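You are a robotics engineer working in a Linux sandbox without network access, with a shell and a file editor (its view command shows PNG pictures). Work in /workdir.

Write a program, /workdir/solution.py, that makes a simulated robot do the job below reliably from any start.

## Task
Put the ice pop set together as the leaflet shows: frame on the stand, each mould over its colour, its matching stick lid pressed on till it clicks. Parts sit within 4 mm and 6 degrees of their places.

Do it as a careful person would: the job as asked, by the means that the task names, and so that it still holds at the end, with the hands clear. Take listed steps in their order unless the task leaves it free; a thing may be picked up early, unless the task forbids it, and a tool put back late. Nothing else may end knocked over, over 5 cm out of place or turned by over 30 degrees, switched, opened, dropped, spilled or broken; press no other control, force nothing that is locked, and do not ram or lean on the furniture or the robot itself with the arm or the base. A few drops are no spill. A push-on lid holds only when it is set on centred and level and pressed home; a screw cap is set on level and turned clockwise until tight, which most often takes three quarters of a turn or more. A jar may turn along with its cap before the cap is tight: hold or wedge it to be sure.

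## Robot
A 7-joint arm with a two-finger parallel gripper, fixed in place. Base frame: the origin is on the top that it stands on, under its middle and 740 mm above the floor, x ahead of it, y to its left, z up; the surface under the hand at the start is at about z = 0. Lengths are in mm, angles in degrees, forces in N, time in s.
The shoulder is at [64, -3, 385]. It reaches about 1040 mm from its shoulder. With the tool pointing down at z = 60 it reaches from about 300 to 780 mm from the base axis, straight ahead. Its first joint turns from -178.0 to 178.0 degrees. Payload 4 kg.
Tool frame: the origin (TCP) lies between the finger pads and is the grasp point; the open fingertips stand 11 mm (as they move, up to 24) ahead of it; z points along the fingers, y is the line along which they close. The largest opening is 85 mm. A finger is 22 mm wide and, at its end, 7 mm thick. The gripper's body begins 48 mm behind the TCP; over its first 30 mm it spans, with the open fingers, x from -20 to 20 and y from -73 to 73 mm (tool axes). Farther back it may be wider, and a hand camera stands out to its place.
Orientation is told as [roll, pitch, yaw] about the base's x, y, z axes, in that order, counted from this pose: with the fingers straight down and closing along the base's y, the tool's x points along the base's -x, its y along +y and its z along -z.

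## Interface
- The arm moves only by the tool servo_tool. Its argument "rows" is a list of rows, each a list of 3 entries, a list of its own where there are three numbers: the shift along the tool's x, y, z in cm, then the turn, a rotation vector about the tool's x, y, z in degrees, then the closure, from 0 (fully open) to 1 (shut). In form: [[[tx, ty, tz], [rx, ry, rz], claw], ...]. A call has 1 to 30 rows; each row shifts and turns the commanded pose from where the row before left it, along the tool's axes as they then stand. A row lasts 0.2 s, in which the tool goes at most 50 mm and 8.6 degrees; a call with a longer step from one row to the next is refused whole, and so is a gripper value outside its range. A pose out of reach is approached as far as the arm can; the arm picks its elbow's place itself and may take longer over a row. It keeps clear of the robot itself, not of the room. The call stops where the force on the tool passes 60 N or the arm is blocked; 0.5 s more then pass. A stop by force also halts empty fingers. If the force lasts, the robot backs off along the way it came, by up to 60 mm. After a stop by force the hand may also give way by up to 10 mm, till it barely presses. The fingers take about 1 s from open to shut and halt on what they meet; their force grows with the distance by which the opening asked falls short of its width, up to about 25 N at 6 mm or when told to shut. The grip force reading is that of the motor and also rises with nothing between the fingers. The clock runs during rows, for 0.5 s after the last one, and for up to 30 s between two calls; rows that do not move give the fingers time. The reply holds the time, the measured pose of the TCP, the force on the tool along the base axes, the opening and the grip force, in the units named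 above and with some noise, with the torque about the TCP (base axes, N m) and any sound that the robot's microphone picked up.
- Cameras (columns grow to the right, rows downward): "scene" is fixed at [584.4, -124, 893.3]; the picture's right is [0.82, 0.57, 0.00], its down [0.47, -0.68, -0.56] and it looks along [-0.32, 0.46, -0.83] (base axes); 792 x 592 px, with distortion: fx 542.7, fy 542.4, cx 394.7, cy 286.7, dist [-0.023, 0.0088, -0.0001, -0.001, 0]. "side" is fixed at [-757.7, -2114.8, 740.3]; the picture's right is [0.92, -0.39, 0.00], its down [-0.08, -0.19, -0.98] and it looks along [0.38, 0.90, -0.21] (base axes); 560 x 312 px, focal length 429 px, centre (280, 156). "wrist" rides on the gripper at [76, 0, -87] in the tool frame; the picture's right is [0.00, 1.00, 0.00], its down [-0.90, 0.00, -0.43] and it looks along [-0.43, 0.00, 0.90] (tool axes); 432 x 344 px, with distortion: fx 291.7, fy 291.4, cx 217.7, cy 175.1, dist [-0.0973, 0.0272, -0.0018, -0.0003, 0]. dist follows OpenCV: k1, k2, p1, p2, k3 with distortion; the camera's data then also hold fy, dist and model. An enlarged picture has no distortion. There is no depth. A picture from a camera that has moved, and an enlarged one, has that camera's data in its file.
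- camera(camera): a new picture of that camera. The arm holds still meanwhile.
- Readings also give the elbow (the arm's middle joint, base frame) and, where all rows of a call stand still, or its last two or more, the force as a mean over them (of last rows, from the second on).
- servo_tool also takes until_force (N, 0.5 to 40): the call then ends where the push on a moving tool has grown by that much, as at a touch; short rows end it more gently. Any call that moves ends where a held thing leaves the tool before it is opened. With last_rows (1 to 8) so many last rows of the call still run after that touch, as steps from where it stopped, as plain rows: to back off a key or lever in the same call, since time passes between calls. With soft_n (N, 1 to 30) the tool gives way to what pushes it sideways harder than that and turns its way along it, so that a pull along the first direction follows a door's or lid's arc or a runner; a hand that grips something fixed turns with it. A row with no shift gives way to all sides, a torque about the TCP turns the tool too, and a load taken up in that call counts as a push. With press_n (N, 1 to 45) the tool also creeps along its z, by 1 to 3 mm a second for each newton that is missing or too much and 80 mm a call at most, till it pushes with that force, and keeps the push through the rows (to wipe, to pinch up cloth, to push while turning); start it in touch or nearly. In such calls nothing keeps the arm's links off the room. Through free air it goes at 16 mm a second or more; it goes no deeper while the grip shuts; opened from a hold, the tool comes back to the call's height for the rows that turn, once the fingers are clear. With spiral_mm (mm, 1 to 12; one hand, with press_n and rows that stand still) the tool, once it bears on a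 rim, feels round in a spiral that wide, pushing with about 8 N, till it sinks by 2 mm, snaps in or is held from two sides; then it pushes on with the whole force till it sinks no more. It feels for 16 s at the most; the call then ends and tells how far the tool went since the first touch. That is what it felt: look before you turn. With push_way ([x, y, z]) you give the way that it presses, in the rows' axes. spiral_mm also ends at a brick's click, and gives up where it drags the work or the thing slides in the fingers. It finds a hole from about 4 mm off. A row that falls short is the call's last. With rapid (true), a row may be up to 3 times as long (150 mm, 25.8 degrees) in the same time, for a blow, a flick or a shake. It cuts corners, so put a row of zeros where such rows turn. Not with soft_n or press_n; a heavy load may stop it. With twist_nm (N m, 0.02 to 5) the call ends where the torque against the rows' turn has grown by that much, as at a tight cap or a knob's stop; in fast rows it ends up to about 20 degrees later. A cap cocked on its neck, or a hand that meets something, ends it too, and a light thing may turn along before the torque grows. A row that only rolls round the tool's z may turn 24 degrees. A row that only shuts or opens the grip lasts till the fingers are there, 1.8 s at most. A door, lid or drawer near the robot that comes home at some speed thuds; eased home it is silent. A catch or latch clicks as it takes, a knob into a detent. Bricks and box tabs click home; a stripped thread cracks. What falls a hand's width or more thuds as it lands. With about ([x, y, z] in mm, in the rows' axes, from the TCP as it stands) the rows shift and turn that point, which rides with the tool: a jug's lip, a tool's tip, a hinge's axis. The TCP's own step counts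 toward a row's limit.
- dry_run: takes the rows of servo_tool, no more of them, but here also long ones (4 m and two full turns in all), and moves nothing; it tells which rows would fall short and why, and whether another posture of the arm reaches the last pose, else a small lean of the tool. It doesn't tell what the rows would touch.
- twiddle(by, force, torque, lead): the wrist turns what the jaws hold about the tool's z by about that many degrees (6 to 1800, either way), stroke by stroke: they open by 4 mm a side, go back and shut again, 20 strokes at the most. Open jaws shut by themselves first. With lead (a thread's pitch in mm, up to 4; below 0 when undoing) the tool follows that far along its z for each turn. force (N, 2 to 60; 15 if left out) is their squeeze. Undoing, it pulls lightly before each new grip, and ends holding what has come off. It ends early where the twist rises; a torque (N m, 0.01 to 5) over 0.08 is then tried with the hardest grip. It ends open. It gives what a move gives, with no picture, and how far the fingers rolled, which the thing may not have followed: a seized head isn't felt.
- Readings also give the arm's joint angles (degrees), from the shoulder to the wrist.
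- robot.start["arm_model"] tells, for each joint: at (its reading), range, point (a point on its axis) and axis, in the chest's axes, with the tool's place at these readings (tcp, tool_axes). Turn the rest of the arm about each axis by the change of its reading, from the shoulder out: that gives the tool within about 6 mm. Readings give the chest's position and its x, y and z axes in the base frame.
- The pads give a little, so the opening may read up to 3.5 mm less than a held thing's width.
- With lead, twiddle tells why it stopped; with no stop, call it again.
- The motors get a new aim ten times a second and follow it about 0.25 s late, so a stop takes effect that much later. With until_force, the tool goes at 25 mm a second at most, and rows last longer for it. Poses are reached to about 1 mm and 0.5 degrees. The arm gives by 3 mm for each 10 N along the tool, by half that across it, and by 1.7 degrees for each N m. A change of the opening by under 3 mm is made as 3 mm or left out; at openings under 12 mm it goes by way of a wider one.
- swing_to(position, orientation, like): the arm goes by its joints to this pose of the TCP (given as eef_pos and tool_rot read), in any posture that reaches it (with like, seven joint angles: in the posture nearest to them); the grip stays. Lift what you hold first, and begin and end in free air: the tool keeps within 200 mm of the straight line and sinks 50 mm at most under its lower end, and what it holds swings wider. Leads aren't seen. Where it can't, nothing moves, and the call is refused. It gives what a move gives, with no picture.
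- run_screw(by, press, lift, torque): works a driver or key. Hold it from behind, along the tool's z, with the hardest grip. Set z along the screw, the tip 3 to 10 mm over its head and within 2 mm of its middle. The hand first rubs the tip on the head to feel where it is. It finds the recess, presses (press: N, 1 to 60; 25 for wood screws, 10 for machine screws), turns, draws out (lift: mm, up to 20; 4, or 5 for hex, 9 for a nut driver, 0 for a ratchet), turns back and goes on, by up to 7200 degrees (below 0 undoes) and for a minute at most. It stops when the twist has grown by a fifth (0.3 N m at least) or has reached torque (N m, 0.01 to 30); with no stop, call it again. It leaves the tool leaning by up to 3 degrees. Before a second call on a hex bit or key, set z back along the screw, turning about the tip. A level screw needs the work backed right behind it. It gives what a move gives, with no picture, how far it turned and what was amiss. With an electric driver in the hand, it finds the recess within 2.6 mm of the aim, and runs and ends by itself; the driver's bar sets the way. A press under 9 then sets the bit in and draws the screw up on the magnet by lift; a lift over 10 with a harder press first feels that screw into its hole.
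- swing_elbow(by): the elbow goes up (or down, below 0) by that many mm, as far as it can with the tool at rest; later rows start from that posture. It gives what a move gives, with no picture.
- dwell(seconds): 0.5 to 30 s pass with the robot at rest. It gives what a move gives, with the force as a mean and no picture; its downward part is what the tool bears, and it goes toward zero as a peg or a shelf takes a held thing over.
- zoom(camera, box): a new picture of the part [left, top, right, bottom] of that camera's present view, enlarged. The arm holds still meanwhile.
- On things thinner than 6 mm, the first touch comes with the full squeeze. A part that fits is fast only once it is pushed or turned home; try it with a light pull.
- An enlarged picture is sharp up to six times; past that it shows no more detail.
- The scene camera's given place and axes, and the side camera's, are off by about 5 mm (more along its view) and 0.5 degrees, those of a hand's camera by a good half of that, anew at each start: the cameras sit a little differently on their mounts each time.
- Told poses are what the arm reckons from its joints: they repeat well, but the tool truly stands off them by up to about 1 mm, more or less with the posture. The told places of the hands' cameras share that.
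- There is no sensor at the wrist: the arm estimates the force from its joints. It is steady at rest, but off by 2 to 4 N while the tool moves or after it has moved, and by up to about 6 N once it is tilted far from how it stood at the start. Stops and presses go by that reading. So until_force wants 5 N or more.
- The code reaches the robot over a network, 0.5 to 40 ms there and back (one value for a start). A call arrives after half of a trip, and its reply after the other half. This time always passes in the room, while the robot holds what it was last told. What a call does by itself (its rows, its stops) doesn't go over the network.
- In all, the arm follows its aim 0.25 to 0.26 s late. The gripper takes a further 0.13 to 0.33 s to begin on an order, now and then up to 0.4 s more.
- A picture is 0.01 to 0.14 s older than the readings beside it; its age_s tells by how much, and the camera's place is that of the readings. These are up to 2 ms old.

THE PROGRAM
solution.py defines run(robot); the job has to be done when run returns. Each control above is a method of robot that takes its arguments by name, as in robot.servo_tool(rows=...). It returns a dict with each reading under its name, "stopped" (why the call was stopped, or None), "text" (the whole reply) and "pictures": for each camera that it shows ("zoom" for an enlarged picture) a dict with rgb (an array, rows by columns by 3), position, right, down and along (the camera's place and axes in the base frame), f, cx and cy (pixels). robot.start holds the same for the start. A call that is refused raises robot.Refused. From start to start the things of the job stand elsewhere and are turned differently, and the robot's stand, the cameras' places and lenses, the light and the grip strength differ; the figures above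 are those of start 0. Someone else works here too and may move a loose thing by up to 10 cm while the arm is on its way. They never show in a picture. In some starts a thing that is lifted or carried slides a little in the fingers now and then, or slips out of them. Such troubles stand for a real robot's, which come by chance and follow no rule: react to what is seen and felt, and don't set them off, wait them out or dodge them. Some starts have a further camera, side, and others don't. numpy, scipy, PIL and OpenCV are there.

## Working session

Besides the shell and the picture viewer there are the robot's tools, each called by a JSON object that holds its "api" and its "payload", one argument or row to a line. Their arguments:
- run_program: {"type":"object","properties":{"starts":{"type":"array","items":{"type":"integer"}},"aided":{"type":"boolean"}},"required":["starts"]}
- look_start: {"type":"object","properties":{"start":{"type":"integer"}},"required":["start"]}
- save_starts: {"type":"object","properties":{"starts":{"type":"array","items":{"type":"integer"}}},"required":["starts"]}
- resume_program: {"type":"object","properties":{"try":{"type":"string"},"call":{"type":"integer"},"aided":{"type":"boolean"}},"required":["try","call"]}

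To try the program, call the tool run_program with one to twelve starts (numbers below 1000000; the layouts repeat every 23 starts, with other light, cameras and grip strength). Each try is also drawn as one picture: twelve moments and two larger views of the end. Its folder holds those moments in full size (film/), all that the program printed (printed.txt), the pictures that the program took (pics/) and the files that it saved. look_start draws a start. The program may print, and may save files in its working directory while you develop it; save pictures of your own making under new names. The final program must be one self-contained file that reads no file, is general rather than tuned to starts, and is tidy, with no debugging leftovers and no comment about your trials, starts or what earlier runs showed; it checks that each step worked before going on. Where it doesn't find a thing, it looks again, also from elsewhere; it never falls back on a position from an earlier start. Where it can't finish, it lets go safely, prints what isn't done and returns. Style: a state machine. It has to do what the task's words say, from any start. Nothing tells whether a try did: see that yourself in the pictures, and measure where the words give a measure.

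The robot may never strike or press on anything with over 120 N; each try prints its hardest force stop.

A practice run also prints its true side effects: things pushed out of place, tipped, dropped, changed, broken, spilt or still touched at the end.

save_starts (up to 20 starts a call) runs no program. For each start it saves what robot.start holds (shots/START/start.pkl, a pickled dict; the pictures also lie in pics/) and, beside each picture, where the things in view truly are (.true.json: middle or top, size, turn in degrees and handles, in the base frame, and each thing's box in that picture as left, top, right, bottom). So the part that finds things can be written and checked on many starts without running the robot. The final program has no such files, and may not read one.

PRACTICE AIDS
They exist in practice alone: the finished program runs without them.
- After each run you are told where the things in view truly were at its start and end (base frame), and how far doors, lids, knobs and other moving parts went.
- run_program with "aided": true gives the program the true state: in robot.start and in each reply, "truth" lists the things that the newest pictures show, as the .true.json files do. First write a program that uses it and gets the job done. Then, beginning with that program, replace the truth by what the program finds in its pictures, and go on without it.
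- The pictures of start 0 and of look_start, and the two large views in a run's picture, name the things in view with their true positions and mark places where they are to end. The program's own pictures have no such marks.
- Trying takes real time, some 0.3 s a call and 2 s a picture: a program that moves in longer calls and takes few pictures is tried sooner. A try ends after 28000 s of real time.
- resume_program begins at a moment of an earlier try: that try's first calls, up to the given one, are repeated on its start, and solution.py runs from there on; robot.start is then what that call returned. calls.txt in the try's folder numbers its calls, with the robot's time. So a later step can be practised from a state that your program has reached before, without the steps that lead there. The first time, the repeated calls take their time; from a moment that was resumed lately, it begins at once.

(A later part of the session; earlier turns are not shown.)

View /workdir/dev/m0.png

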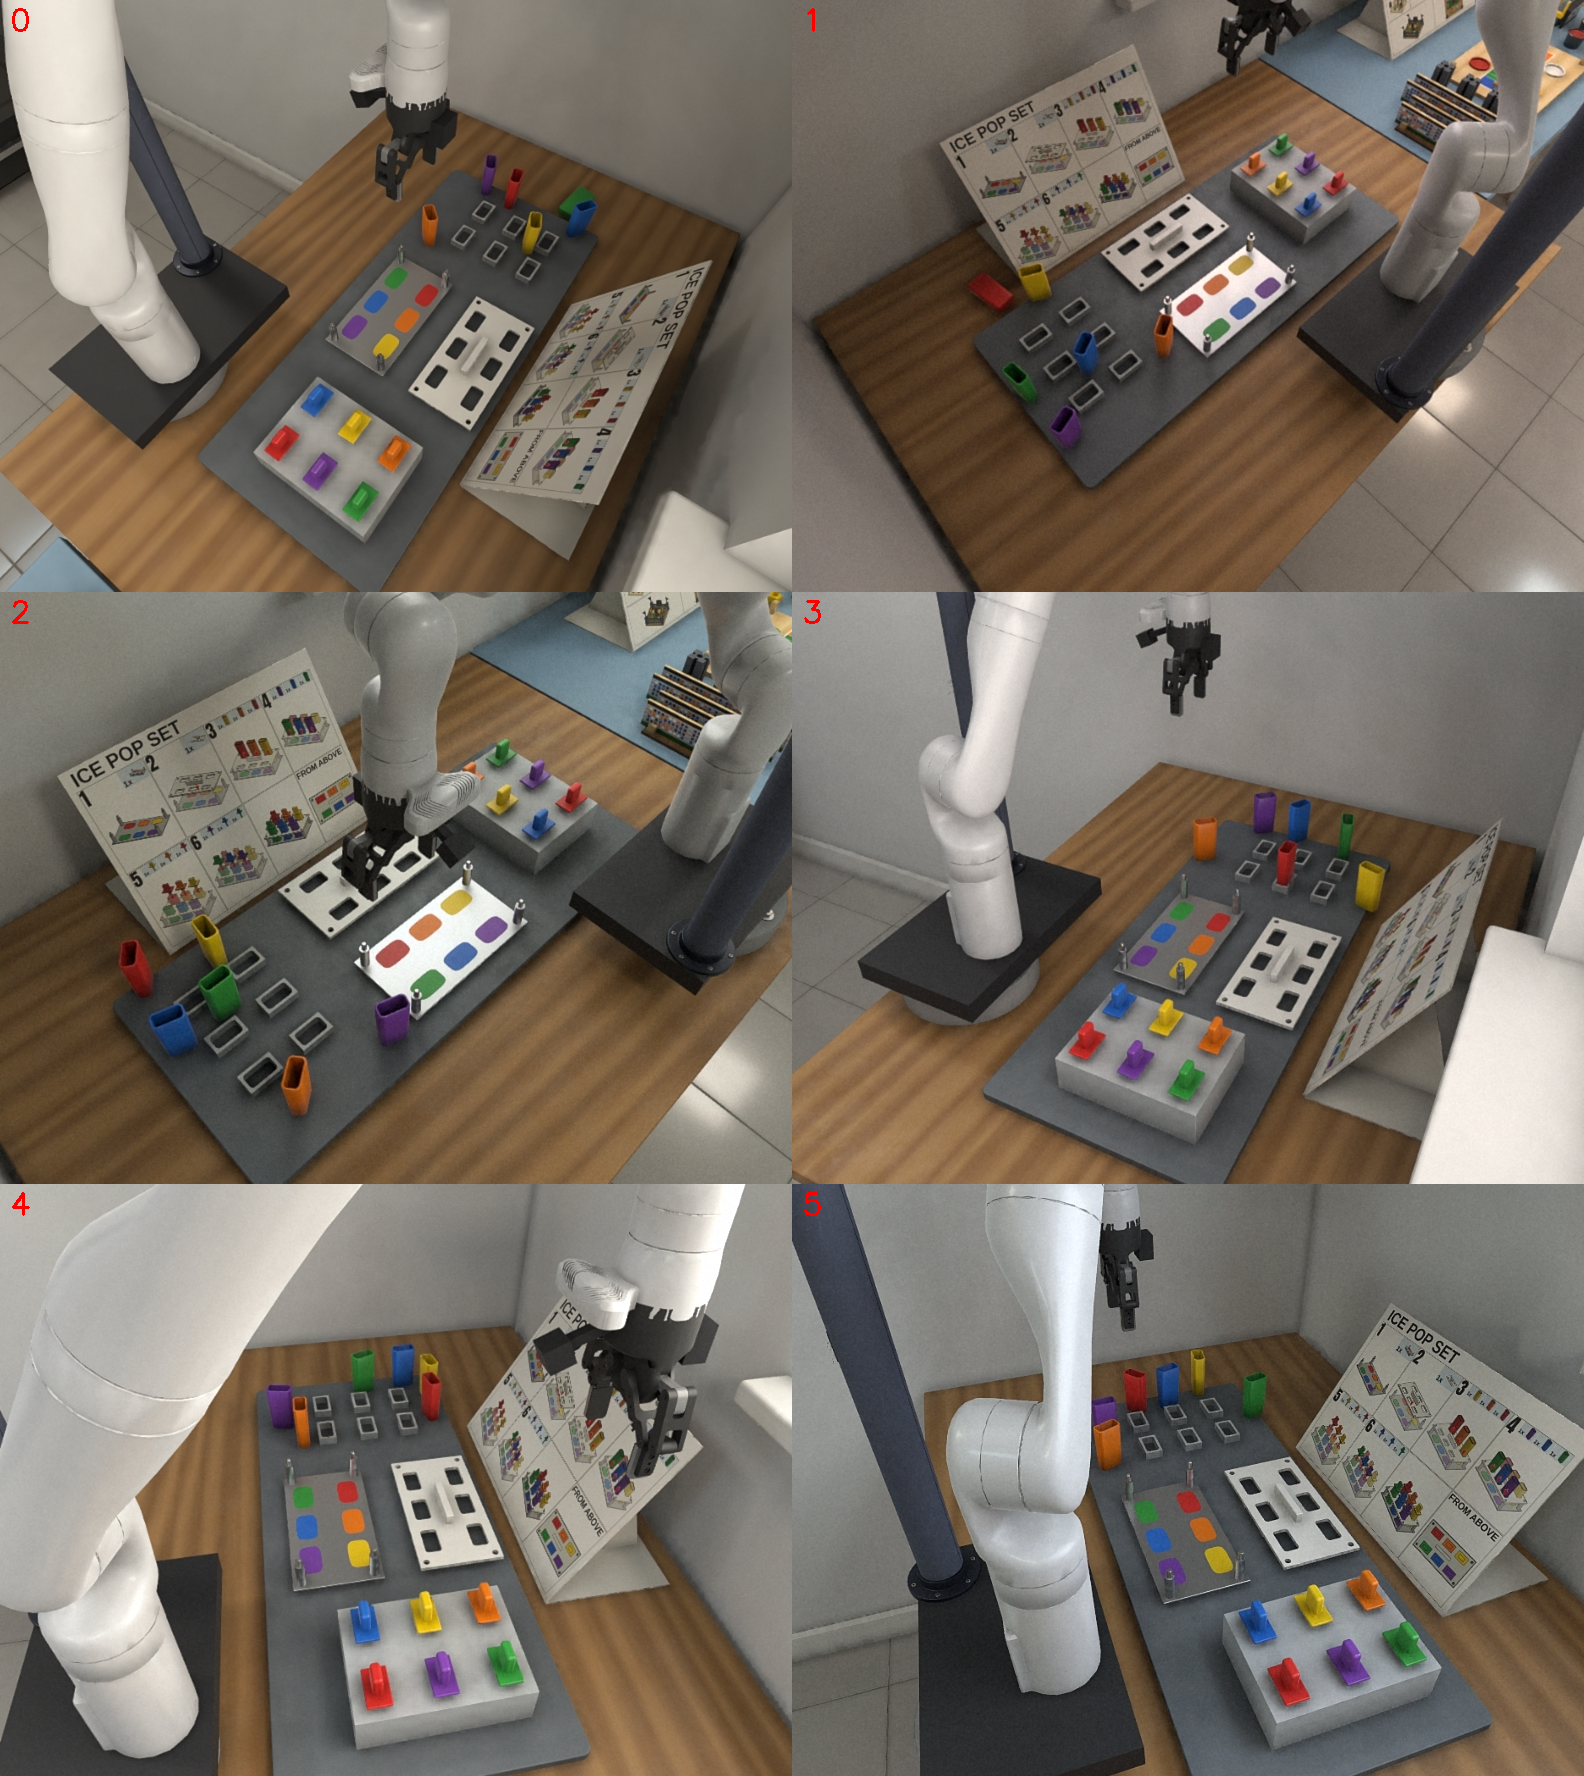

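View /workdir/dev/m1.png

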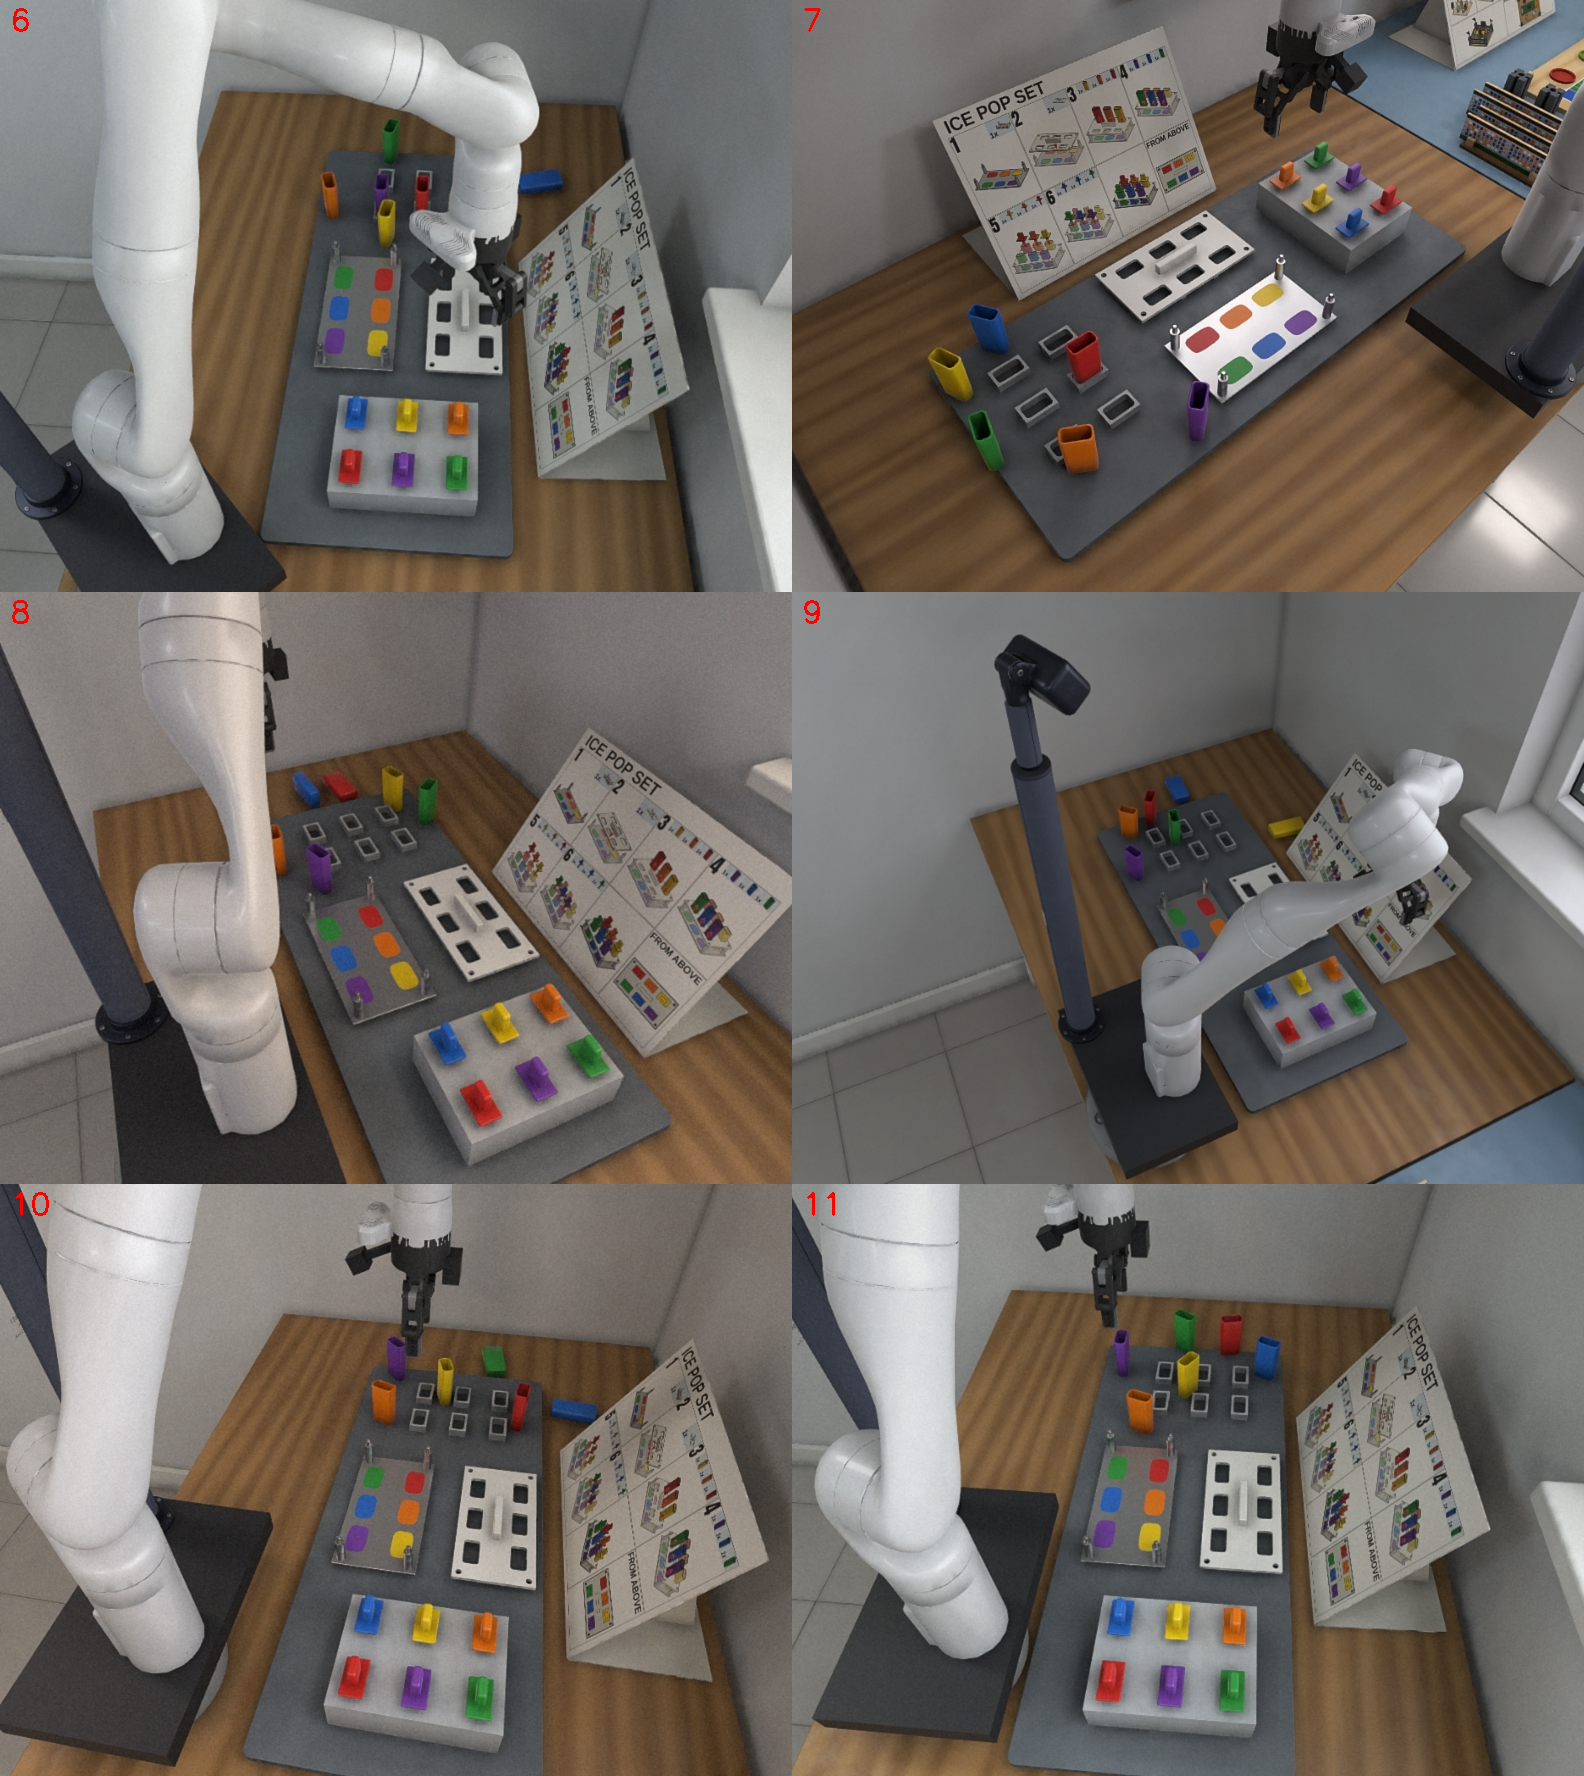

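View /workdir/dev/m2.png

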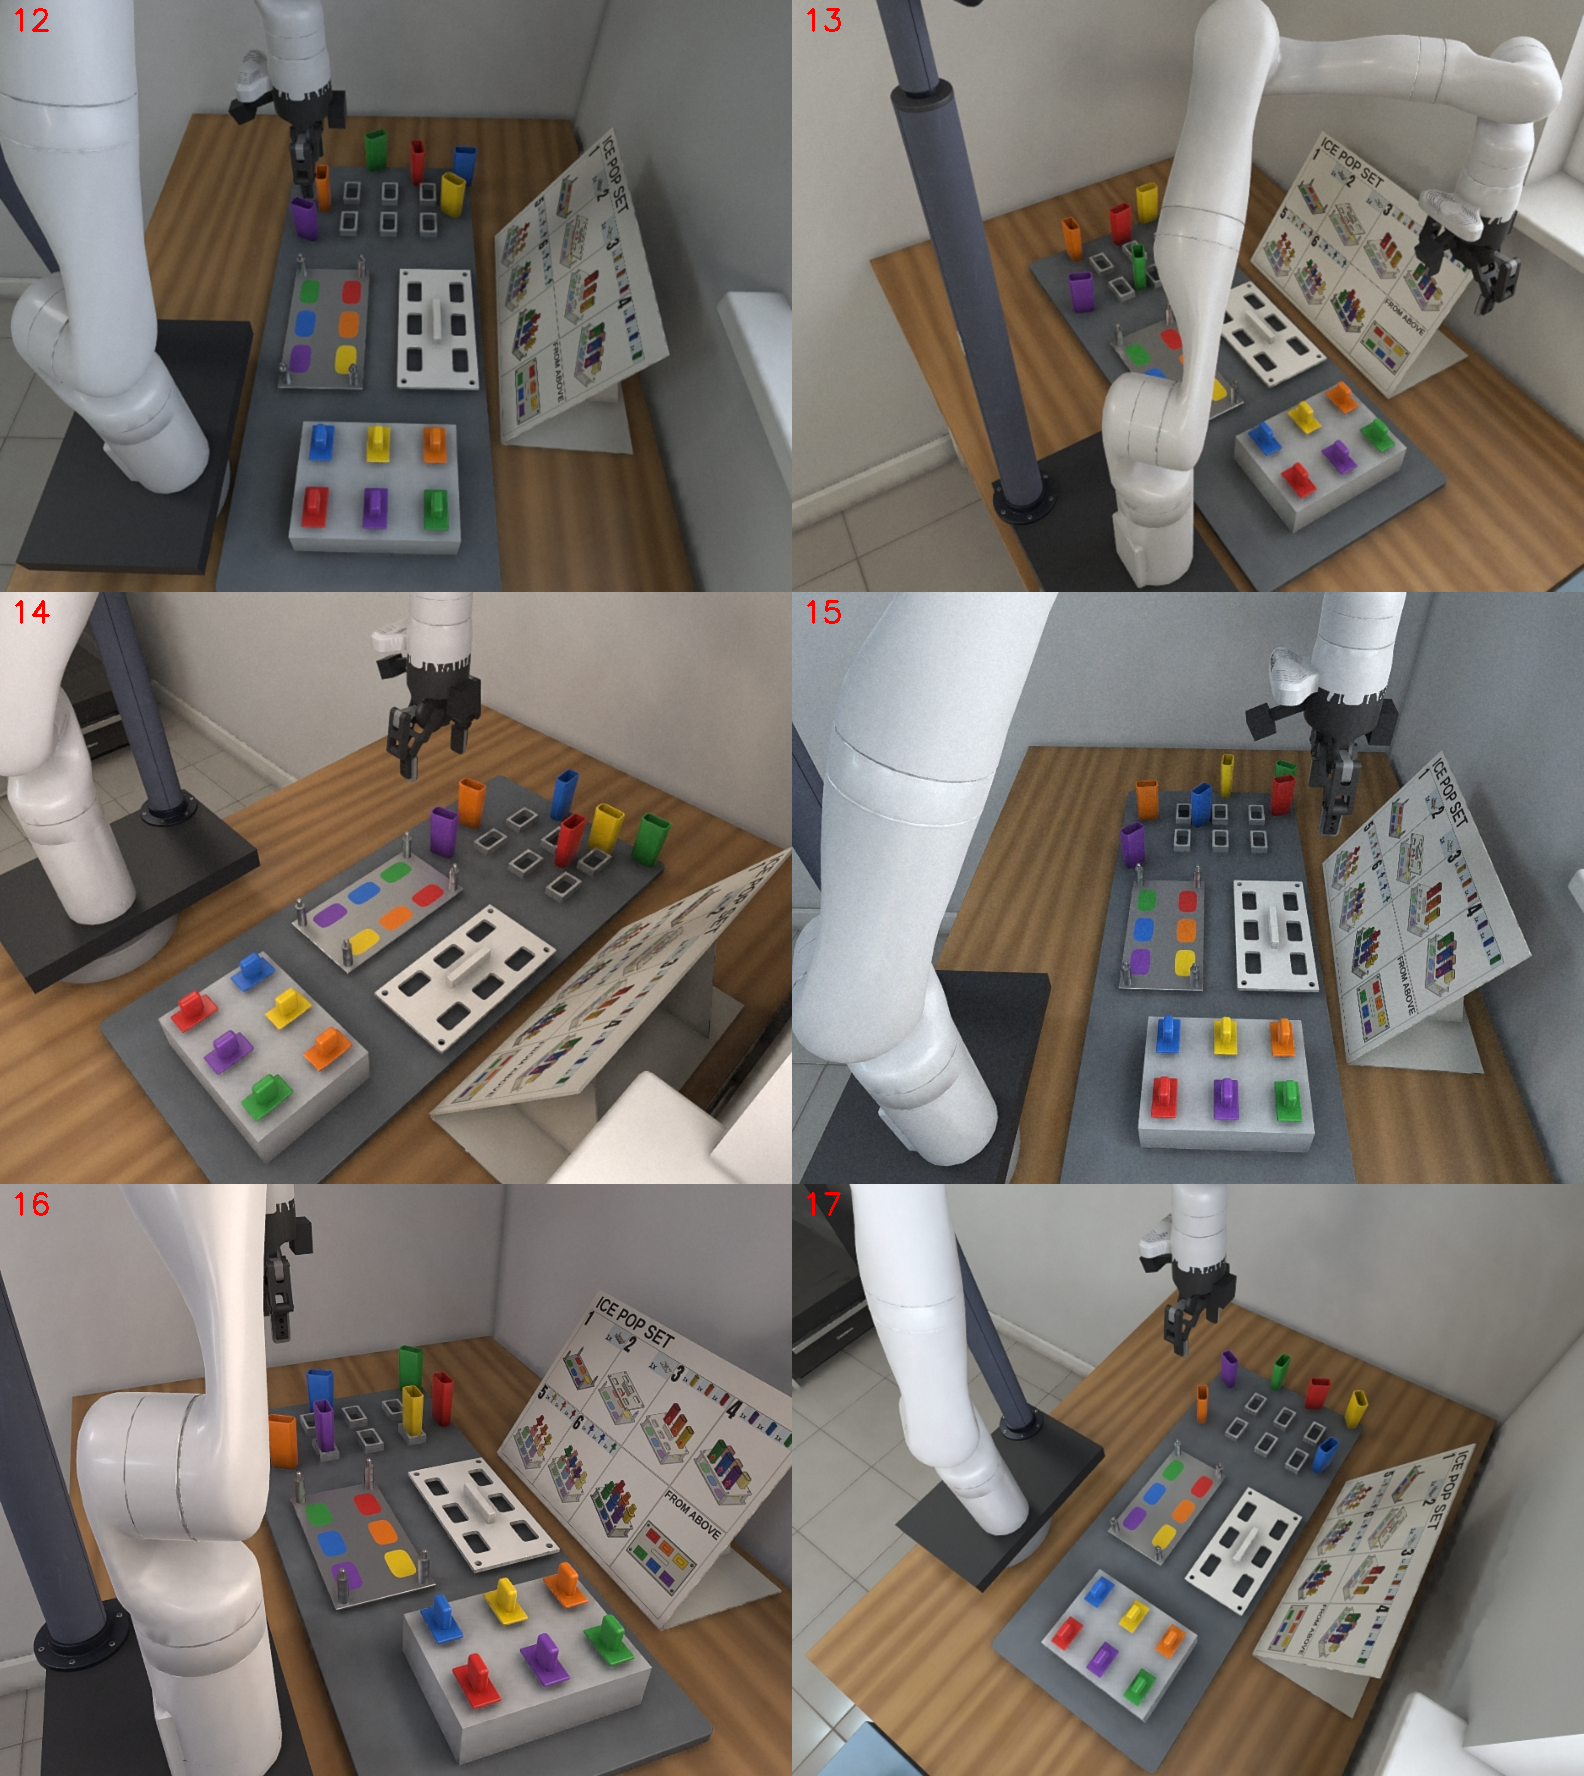

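View /workdir/dev/m3.png

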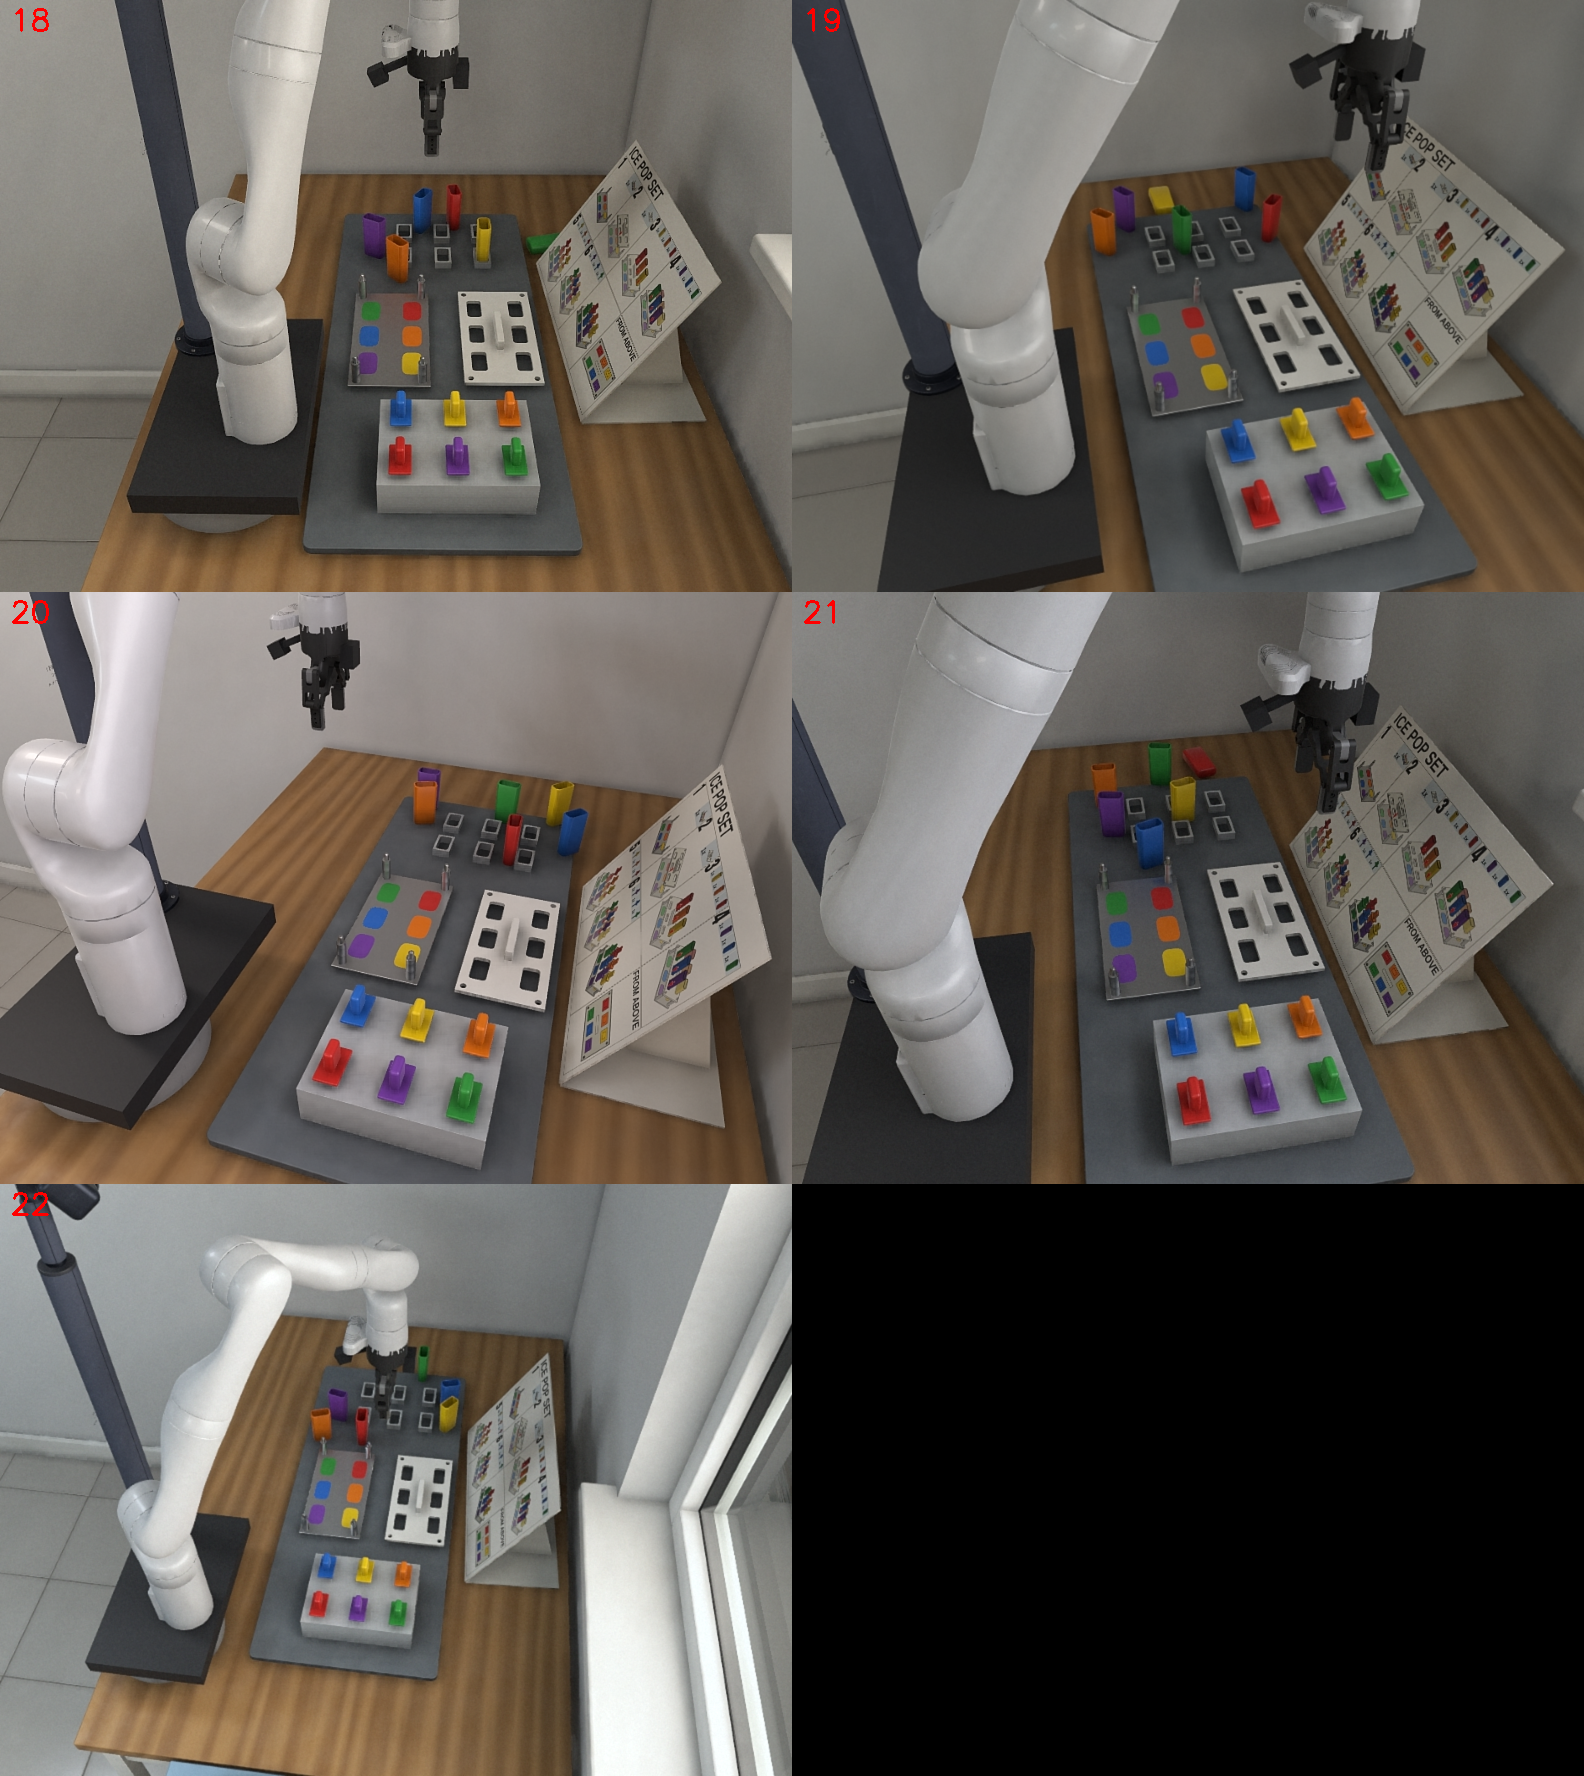

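```bash
cd /workdir; cat > dev/base.py <<'E'
import math, pickle
import numpy as np, cv2
from scipy.spatial.transform import Rotation as Rot
R0=np.diag([-1.,1.,-1.])
def rot_of(r): return Rot.from_euler('xyz',r,degrees=True).as_matrix()@R0
def rpy_of(R): return Rot.from_matrix(R@R0.T).as_euler('xyz',degrees=True)
class Arm:
    def __init__(s,robot):
        s.r=robot; s.last=robot.start; s.claw=0.0
    @property
    def p(s): return np.array(s.last['eef_pos'],float)
    @property
    def R(s): return rot_of(s.last['tool_rot'])
    def rows(s,p,R,claw,step=45,ang=8):
        p0,Ra=s.p,s.R
        rv=Rot.from_matrix(Ra.T@R).as_rotvec()
        n=max(1,math.ceil(np.linalg.norm(p-p0)/step),math.ceil(np.degrees(np.linalg.norm(rv))/ang))
        out=[];Rc=Ra
        for i in range(n):
            d=Rc.T@(p-p0)/n
            out.append([(d/10).tolist(),np.degrees(rv/n).tolist(),claw])
            Rc=Rc@Rot.from_rotvec(rv/n).as_matrix()
        return out
    def go(s,p,R=None,claw=None,step=45,ang=8,**k):
        if R is None: R=s.R
        if claw is not None: s.claw=claw
        p=np.array(p,float)
        while True:
            rows=s.rows(p,R,s.claw,step,ang)
            s.last=s.r.servo_tool(rows=rows[:30],**k)
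            if len(rows)<=30 or s.last['stopped']: break
        return s.last
    def grip(s,c):
        s.claw=c
        s.last=s.r.servo_tool(rows=[[[0,0,0],[0,0,0],c]])
        return s.last
E
cat dev/base.py > solution.py; cat >> solution.py <<'E'
def run(robot):
    a=Arm(robot); saved={}
    def shot(n,box=None,cam='wrist'):
        r=robot.zoom(camera=cam,box=box) if box else robot.camera(camera=cam)
        for k,p in r['pictures'].items():
            saved[n]=p; print(n,k,p['rgb'].shape,{x:y for x,y in p.items() if x!='rgb'})
            cv2.imwrite(f'probe_{n}.png',p['rgb'][...,::-1])
    r=a.go([400,330,260],rot_of([0,-30,0])); print(r['text'],list(r['pictures']),list(r))
    shot('leaf'); shot('leafz',[30,0,400,260])
    r=a.go([300,320,200],rot_of([0,0,0])); print(r['text'])
    shot('stand'); shot('standz',[60,0,372,250])
    r=a.go([470,320,200],rot_of([0,0,0])); print(r['text'])
    shot('frame'); shot('framez',[60,0,372,250])
    r=a.go([400,40,240],rot_of([0,0,0])); print(r['text'])
    shot('lids'); shot('lidsz',[60,0,372,250])
    r=a.go([400,620,260],rot_of([0,0,0])); print(r['text'])
    shot('m'); shot('mz',[60,0,372,250])
    r=a.go([450,760,180],rot_of([0,0,0])); print(r['text'])
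    shot('g'); shot('gz',[130,40,330,200])
    for c in (0.2,0.4,0.6,0.8,1.0,0.0):
        print(c,a.grip(c)['text'])
    pickle.dump(saved,open('probe.pkl','wb'))
E
```

```text
(no output)
```

{"api": "run_program", "payload": {
  "starts": [0],
  "aided": true
}}

```text
start 0: the program ran to its end; ended at 22 s after 24 calls; force stops 0; side effects: none; picture: runs/003_start0/film.png
truly, at the start (base frame, mm): white frame middle [455.0, 320.0, 34.0], turned -90.0 degrees; red pop mould middle [327.0, 703.0, 57.0], turned -78.0 degrees; orange pop mould middle [235.0, 512.0, 57.0], turned 136.0 degrees; yellow pop mould middle [415.0, 614.0, 57.0], turned 114.0 degrees; green pop mould middle [448.0, 789.0, 11.0], turned -9.0 degrees; blue pop mould middle [481.0, 707.0, 57.0], turned -123.0 degrees; purple pop mould middle [263.0, 709.0, 57.0], turned -65.0 degrees; red stick lid middle [295.0, 0.0, 66.0], turned -90.0 degrees; orange stick lid middle [445.0, 85.0, 66.0], turned -90.0 degrees; yellow stick lid middle [370.0, 85.0, 66.0], turned -90.0 degrees; green stick lid middle [445.0, 0.0, 66.0], turned -90.0 degrees; blue stick lid middle [295.0, 85.0, 66.0], turned -90.0 degrees; purple stick lid middle [370.0, 0.0, 66.0], turned -90.0 degrees; steel stand middle [275.0, 320.0, 43.0], turned -90.0 degrees; grey prep board middle [350.0, 320.0, 36.0], turned -90.0 degrees; leaflet middle [644.0, 332.0, 133.0], turned -91.0 degrees
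truly, at the end (base frame, mm): white frame middle [455.0, 320.0, 34.0], turned -90.0 degrees; red pop mould middle [327.0, 703.0, 57.0], turned -78.0 degrees; orange pop mould middle [235.0, 512.0, 57.0], turned 136.0 degrees; yellow pop mould middle [415.0, 614.0, 57.0], turned 114.0 degrees; green pop mould middle [448.0, 789.0, 11.0], turned -9.0 degrees; blue pop mould middle [481.0, 707.0, 57.0], turned -123.0 degrees; purple pop mould middle [263.0, 709.0, 57.0], turned -65.0 degrees; red stick lid middle [295.0, 0.0, 66.0], turned -90.0 degrees; orange stick lid middle [445.0, 85.0, 66.0], turned -90.0 degrees; yellow stick lid middle [370.0, 85.0, 66.0], turned -90.0 degrees; green stick lid middle [445.0, 0.0, 66.0], turned -90.0 degrees; blue stick lid middle [295.0, 85.0, 66.0], turned -90.0 degrees; purple stick lid middle [370.0, 0.0, 66.0], turned -90.0 degrees; steel stand middle [275.0, 320.0, 43.0], turned -90.0 degrees; leaflet middle [644.0, 332.0, 133.0], turned -91.0 degrees
force: [-1.67, 1.88, -0.67]
moment: [-0.28, -0.3, 0.03]
grip_width: 68.3
grip_force: 0.0
joint angles: [61.1, 74.5, -3.6, 3.2, 3.6, 101.7, 118.6]
elbow: [261.0, 352.0, 498.1]
joints allow a turn about the tool's z of: [290.0, -50.0]
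chest position: [0.0, -0.1, 384.8]
chest axes: [[1.0, 0.0, 0.0], [0.0, 1.0, 0.0], [0.0, 0.0, 1.0]]
0.4 t: 15.7
eef_pos: [404.0, 627.4, 256.3]
tool_rot: [0.5, -0.4, -0.1]
force: [-1.7, 1.9, -0.6]
mean force: [-1.67, 1.89, -0.67]
moment: [-0.24, -0.31, 0.04]
grip_width: 51.3
grip_force: 0.0
joint angles: [61.1, 74.5, -3.6, 3.2, 3.6, 101.7, 118.6]
elbow: [261.0, 352.0, 498.1]
joints allow a turn about the tool's z of: [290.0, -50.0]
chest position: [0.0, -0.1, 384.8]
chest axes: [[1.0, 0.0, 0.0], [0.0, 1.0, 0.0], [0.0, 0.0, 1.0]]
0.6 t: 17.0
eef_pos: [404.0, 627.4, 256.3]
tool_rot: [0.5, -0.4, -0.1]
force: [-1.7, 1.7, -0.8]
mean force: [-1.67, 1.88, -0.69]
moment: [-0.23, -0.3, 0.03]
grip_width: 34.3
grip_force: 0.1
joint angles: [61.1, 74.5, -3.6, 3.2, 3.6, 101.7, 118.6]
elbow: [261.0, 352.0, 498.1]
joints allow a turn about the tool's z of: [290.0, -50.0]
chest position: [0.0, -0.1, 384.8]
chest axes: [[1.0, 0.0, 0.0], [0.0, 1.0, 0.0], [0.0, 0.0, 1.0]]
0.8 t: 18.3
eef_pos: [404.0, 627.4, 256.3]
tool_rot: [0.5, -0.4, -0.1]
force: [-1.6, 1.8, -0.7]
mean force: [-1.66, 1.88, -0.68]
moment: [-0.25, -0.3, 0.02]
grip_width: 17.3
grip_force: 0.0
joint angles: [61.1, 74.5, -3.6, 3.2, 3.6, 101.7, 118.6]
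elbow: [261.0, 352.0, 498.1]
joints allow a turn about the tool's z of: [290.0, -50.0]
chest position: [0.0, -0.1, 384.8]
chest axes: [[1.0, 0.0, 0.0], [0.0, 1.0, 0.0], [0.0, 0.0, 1.0]]
1.0 t: 19.8
eef_pos: [404.1, 627.4, 256.2]
tool_rot: [0.5, -0.4, -0.1]
force: [-1.7, 1.9, -0.7]
mean force: [-1.67, 1.86, -0.66]
moment: [-0.24, -0.33, 0.04]
grip_width: 0.0
grip_force: 18.9
joint angles: [61.1, 74.5, -3.6, 3.2, 3.6, 101.7, 118.6]
elbow: [261.0, 352.0, 498.1]
joints allow a turn about the tool's z of: [290.0, -50.0]
chest position: [0.0, -0.1, 384.8]
chest axes: [[1.0, 0.0, 0.0], [0.0, 1.0, 0.0], [0.0, 0.0, 1.0]]
0.0 t: 21.8
eef_pos: [404.0, 627.4, 256.2]
tool_rot: [0.5, -0.4, -0.1]
force: [-1.8, 1.8, -0.8]
mean force: [-1.65, 1.86, -0.67]
moment: [-0.23, -0.33, 0.02]
grip_width: 84.7
grip_force: 0.0
joint angles: [61.1, 74.5, -3.6, 3.2, 3.6, 101.7, 118.6]
elbow: [261.0, 352.0, 498.1]
joints allow a turn about the tool's z of: [290.0, -50.0]
chest position: [0.0, -0.1, 384.8]
chest axes: [[1.0, 0.0, 0.0], [0.0, 1.0, 0.0], [0.0, 0.0, 1.0]]
```

```bash
cd /workdir; ls runs runs/003_start0 runs/003_start0/pics; grep -v "^chest\|^moment\|^elbow" runs/003_start0/printed.txt | head -90 | cut -c1-420; cat runs/003_start0/calls.txt | cut -c1-200
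```

```text
runs:
003_start0

runs/003_start0:
calls.txt
film
film.png
pics
printed.txt
probe.pkl
probe_frame.png
probe_framez.png
probe_g.png
probe_gz.png
probe_leaf.png
probe_leafz.png
probe_lids.png
probe_lidsz.png
probe_m.png
probe_mz.png
probe_stand.png
probe_standz.png
solution.py

runs/003_start0/pics:
000_scene.json
000_scene.png
000_side.json
000_side.png
000_wrist.json
000_wrist.png
002_wrist.json
002_wrist.png
003_zoom.json
003_zoom.png
005_wrist.json
005_wrist.png
006_zoom.json
006_zoom.png
008_wrist.json
008_wrist.png
009_zoom.json
009_zoom.png
012_wrist.json
012_wrist.png
013_zoom.json
013_zoom.png
015_wrist.json
015_wrist.png
016_zoom.json
016_zoom.png
019_wrist.json
019_wrist.png
020_zoom.json
020_zoom.png
t: 1.5
eef_pos: [400.4, 329.6, 259.6]
tool_rot: [0.0, -30.0, -0.1]
force: [-3.3, 0.8, 0.0]
grip_width: 85.3
grip_force: 0.2
joint angles: [75.0, 25.1, 19.5, 115.5, 36.8, 29.4, 90.9]
joints allow a turn about the tool's z of: [260.0, -100.0]
leaf wrist (344, 432, 3) {'position': array([289.8, 329.4, 297.3]), 'right': array([1.2e-03, 1.0e+00, 9.0e-04]), 'down': array([ 0.5668, -0.0014,  0.8238]), 'along': array([ 8.238e-01, -5.000e-04, -5.668e-01]), 'f': 291.7, 'cx': 217.7, 'cy': 175.1, 'fy': 291.4, 'dist': array([-0.0973,  0.0272, -0.0018, -0.0003,  0.    ]), 'model': 'radial', 'age_s': 0.092}
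leafz zoom (343, 432, 3) {'position': array([289.6, 329.6, 297.3]), 'right': array([9.e-04, 1.e+00, 8.e-04]), 'down': array([ 0.5666, -0.0012,  0.8239]), 'along': array([ 8.239e-01, -3.000e-04, -5.666e-01]), 'f': 319.6, 'cx': 219.0, 'cy': 205.7, 'age_s': 0.089}
t: 2.9
eef_pos: [299.8, 320.4, 201.2]
tool_rot: [0.1, -0.1, 0.1]
force: [-1.0, 1.9, -0.9]
grip_width: 85.3
grip_force: 0.0
joint angles: [47.7, 28.9, -7.4, 112.1, 5.7, 39.2, 121.5]
joints allow a turn about the tool's z of: [360.0, -110.0]
stand wrist (344, 432, 3) {'position': array([222.2, 319.8, 288.3]), 'right': array([-0.0014,  1.    ,  0.0017]), 'down': array([9.020e-01, 5.000e-04, 4.317e-01]), 'along': array([ 0.4317,  0.0021, -0.902 ]), 'f': 291.7, 'cx': 217.7, 'cy': 175.1, 'fy': 291.4, 'dist': array([-0.0973,  0.0272, -0.0018, -0.0003,  0.    ]), 'model': 'radial', 'age_s': 0.088}
standz zoom (343, 432, 3) {'position': array([222.3, 319.8, 288.4]), 'right': array([-0.0013,  1.    ,  0.0018]), 'down': array([9.021e-01, 3.000e-04, 4.314e-01]), 'along': array([ 0.4314,  0.0022, -0.9021]), 'f': 381.0, 'cx': 218.2, 'cy': 241.3, 'age_s': 0.085}
t: 4.3
eef_pos: [469.6, 319.3, 197.7]
tool_rot: [0.0, 0.4, 0.0]
force: [-1.7, 2.0, 0.1]
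grip_width: 85.3
grip_force: 0.0
joint angles: [33.3, 41.2, -7.2, 87.6, 5.6, 51.9, 137.8]
joints allow a turn about the tool's z of: [360.0, -80.0]
frame wrist (344, 432, 3) {'position': array([392.9, 318.1, 285.4]), 'right': array([-0.0014,  1.    ,  0.0016]), 'down': array([9.053e-01, 6.000e-04, 4.248e-01]), 'along': array([ 0.4248,  0.0021, -0.9053]), 'f': 291.7, 'cx': 217.7, 'cy': 175.1, 'fy': 291.4, 'dist': array([-0.0973,  0.0272, -0.0018, -0.0003,  0.    ]), 'model': 'radial', 'age_s': 0.084}
framez zoom (343, 432, 3) {'position': array([392.9, 318.1, 285.5]), 'right': array([-0.0013,  1.    ,  0.0017]), 'down': array([9.049e-01, 5.000e-04, 4.256e-01]), 'along': array([ 0.4256,  0.0021, -0.905 ]), 'f': 381.0, 'cx': 218.2, 'cy': 241.3, 'age_s': 0.081}
t: 7.0
eef_pos: [400.0, 40.7, 241.1]
tool_rot: [-0.2, -0.3, 0.1]
force: [-1.0, 1.4, -1.6]
grip_width: 85.3
grip_force: 0.0
joint angles: [1.1, 18.4, -7.1, 119.8, 3.7, 41.6, 169.5]
joints allow a turn about the tool's z of: [360.0, -80.0]
lids wrist (344, 432, 3) {'position': array([321.9,  40.3, 327.7]), 'right': array([-0.0033,  1.    , -0.002 ]), 'down': array([0.9001, 0.0037, 0.4356]), 'along': array([ 4.356e-01, -3.000e-04, -9.002e-01]), 'f': 291.7, 'cx': 217.7, 'cy': 175.1, 'fy': 291.4, 'dist': array([-0.0973,  0.0272, -0.0018, -0.0003,  0.    ]), 'model': 'radial', 'age_s': 0.079}
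lidsz zoom (343, 432, 3) {'position': array([322. ,  40.3, 327.7]), 'right': array([-0.0033,  1.    , -0.002 ]), 'down': array([0.9001, 0.0037, 0.4356]), 'along': array([ 4.356e-01, -3.000e-04, -9.002e-01]), 'f': 381.0, 'cx': 218.2, 'cy': 241.3, 'age_s': 0.076}
t: 10.7
eef_pos: [402.3, 620.4, 261.3]
tool_rot: [0.2, 0.1, -0.1]
force: [-0.7, 2.1, -0.9]
grip_width: 85.3
grip_force: 0.1
joint angles: [60.3, 71.1, -8.0, 10.2, 7.5, 98.7, 118.1]
joints allow a turn about the tool's z of: [290.0, -50.0]
m wrist (344, 432, 3) {'position': array([325.2, 620. , 348.5]), 'right': array([0.0016, 1.    , 0.0033]), 'down': array([ 0.9031, -0.0029,  0.4294]), 'along': array([ 0.4294,  0.0022, -0.9031]), 'f': 291.7, 'cx': 217.7, 'cy': 175.1, 'fy': 291.4, 'dist': array([-0.0973,  0.0272, -0.0018, -0.0003,  0.    ]), 'model': 'radial', 'age_s': 0.082}
mz zoom (343, 432, 3) {'position': array([325.1, 620. , 348.4]), 'right': array([0.0015, 1.    , 0.0031]), 'down': array([ 0.9032, -0.0027,  0.4292]), 'along': array([ 0.4292,  0.0021, -0.9032]), 'f': 381.0, 'cx': 218.2, 'cy': 241.3, 'age_s': 0.079}
t: 12.7
eef_pos: [404.1, 627.4, 256.3]
tool_rot: [0.5, -0.4, -0.1]
force: [-1.6, 1.9, -0.7]
grip_width: 85.3
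grip_force: 0.1
joint angles: [61.1, 74.5, -3.6, 3.2, 3.6, 101.7, 118.6]
out of reach, approached as far as the arm can: row 1 (row 1: joint 4 at its end (1 is at the shoulder); short by 33.0 mm and 0.0 degrees)
joints allow a turn about the tool's z of: [290.0, -50.0]
g wrist (344, 432, 3) {'position': array([326.3, 626.4, 342.8]), 'right': array([0.0018, 1.    , 0.01  ]), 'down': array([ 0.9001, -0.006 ,  0.4357]), 'along': array([ 0.4357,  0.0082, -0.9001]), 'f': 291.7, 'cx': 217.7, 'cy': 175.1, 'fy': 291.4, 'dist': array([-0.0973,  0.0272, -0.0018, -0.0003,  0.    ]), 'model': 'radial', 'age_s': 0.084}
gz zoom (343, 432, 3) {'position': array([326.3, 626.4, 342.8]), 'right': array([0.0018, 1.    , 0.0099]), 'down': array([ 0.9001, -0.006 ,  0.4357]), 'along': array([ 0.4357,  0.0081, -0.9001]), 'f': 606.9, 'cx': 189.0, 'cy': 290.1, 'age_s': 0.101}
0.2 t: 14.3
eef_pos: [404.1, 627.4, 256.3]
tool_rot: [0.5, -0.4, -0.1]
force: [-1.8, 2.0, -0.7]
mean force: [-1.67, 1.88, -0.67]
grip_width: 68.3
grip_force: 0.0
joint angles: [61.1, 74.5, -3.6, 3.2, 3.6, 101.7, 118.6]
joints allow a turn about the tool's z of: [290.0, -50.0]
0.4 t: 15.7
eef_pos: [404.0, 627.4, 256.3]
tool_rot: [0.5, -0.4, -0.1]
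force: [-1.7, 1.9, -0.6]
mean force: [-1.67, 1.89, -0.67]
grip_width: 51.3
grip_force: 0.0
joint angles: [61.1, 74.5, -3.6, 3.2, 3.6, 101.7, 118.6]
joints allow a turn about the tool's z of: [290.0, -50.0]
0.6 t: 17.0
eef_pos: [404.0, 627.4, 256.3]
tool_rot: [0.5, -0.4, -0.1]
force: [-1.7, 1.7, -0.8]
mean force: [-1.67, 1.88, -0.69]
grip_width: 34.3
grip_force: 0.1
joint angles: [61.1, 74.5, -3.6, 3.2, 3.6, 101.7, 118.6]
joints allow a turn about the tool's z of: [290.0, -50.0]
0.8 t: 18.3
eef_pos: [404.0, 627.4, 256.3]
1 1.5 s servo_tool
2 1.5 s camera
3 1.6 s zoom
4 2.9 s servo_tool
5 2.9 s camera
6 2.9 s zoom
7 4.3 s servo_tool
8 4.3 s camera
9 4.3 s zoom
10 7.0 s servo_tool
11 7.0 s camera
12 7.1 s zoom
13 10.7 s servo_tool
14 10.8 s camera
15 10.8 s zoom
16 12.7 s servo_tool
17 12.7 s camera
18 12.8 s zoom
19 14.3 s servo_tool
20 15.7 s servo_tool
21 17.0 s servo_tool
22 18.3 s servo_tool
23 19.8 s servo_tool
24 21.8 s servo_tool
```

```bash
cd /workdir; cat > dev/grid.py <<'E'
import sys,cv2,numpy as np
out=sys.argv[1]; cols=int(sys.argv[2]); sc=float(sys.argv[3]); fs=sys.argv[4:]
ims=[cv2.imread(f) for f in fs]
h=max(i.shape[0] for i in ims); w=max(i.shape[1] for i in ims)
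t=[]
for f,i in zip(fs,ims):
    c=np.zeros((h,w,3),np.uint8); c[:i.shape[0],:i.shape[1]]=i
    c=cv2.resize(c,None,fx=sc,fy=sc,interpolation=cv2.INTER_CUBIC if sc>1 else cv2.INTER_AREA)
    cv2.putText(c,f.split('/')[-1][:-4],(4,14),0,0.45,(0,255,255),1); t.append(c)
while len(t)%cols: t.append(np.zeros_like(t[0]))
cv2.imwrite(out,np.vstack([np.hstack(t[k:k+cols]) for k in range(0,len(t),cols)]))
E
cd runs/003_start0; python3 ../../dev/grid.py ../../dev/g.png 3 1.3 probe_leaf.png probe_stand.png probe_standz.png probe_frame.png probe_framez.png probe_lids.png probe_lidsz.png probe_m.png probe_gz.png
```

```text
(no output)
```

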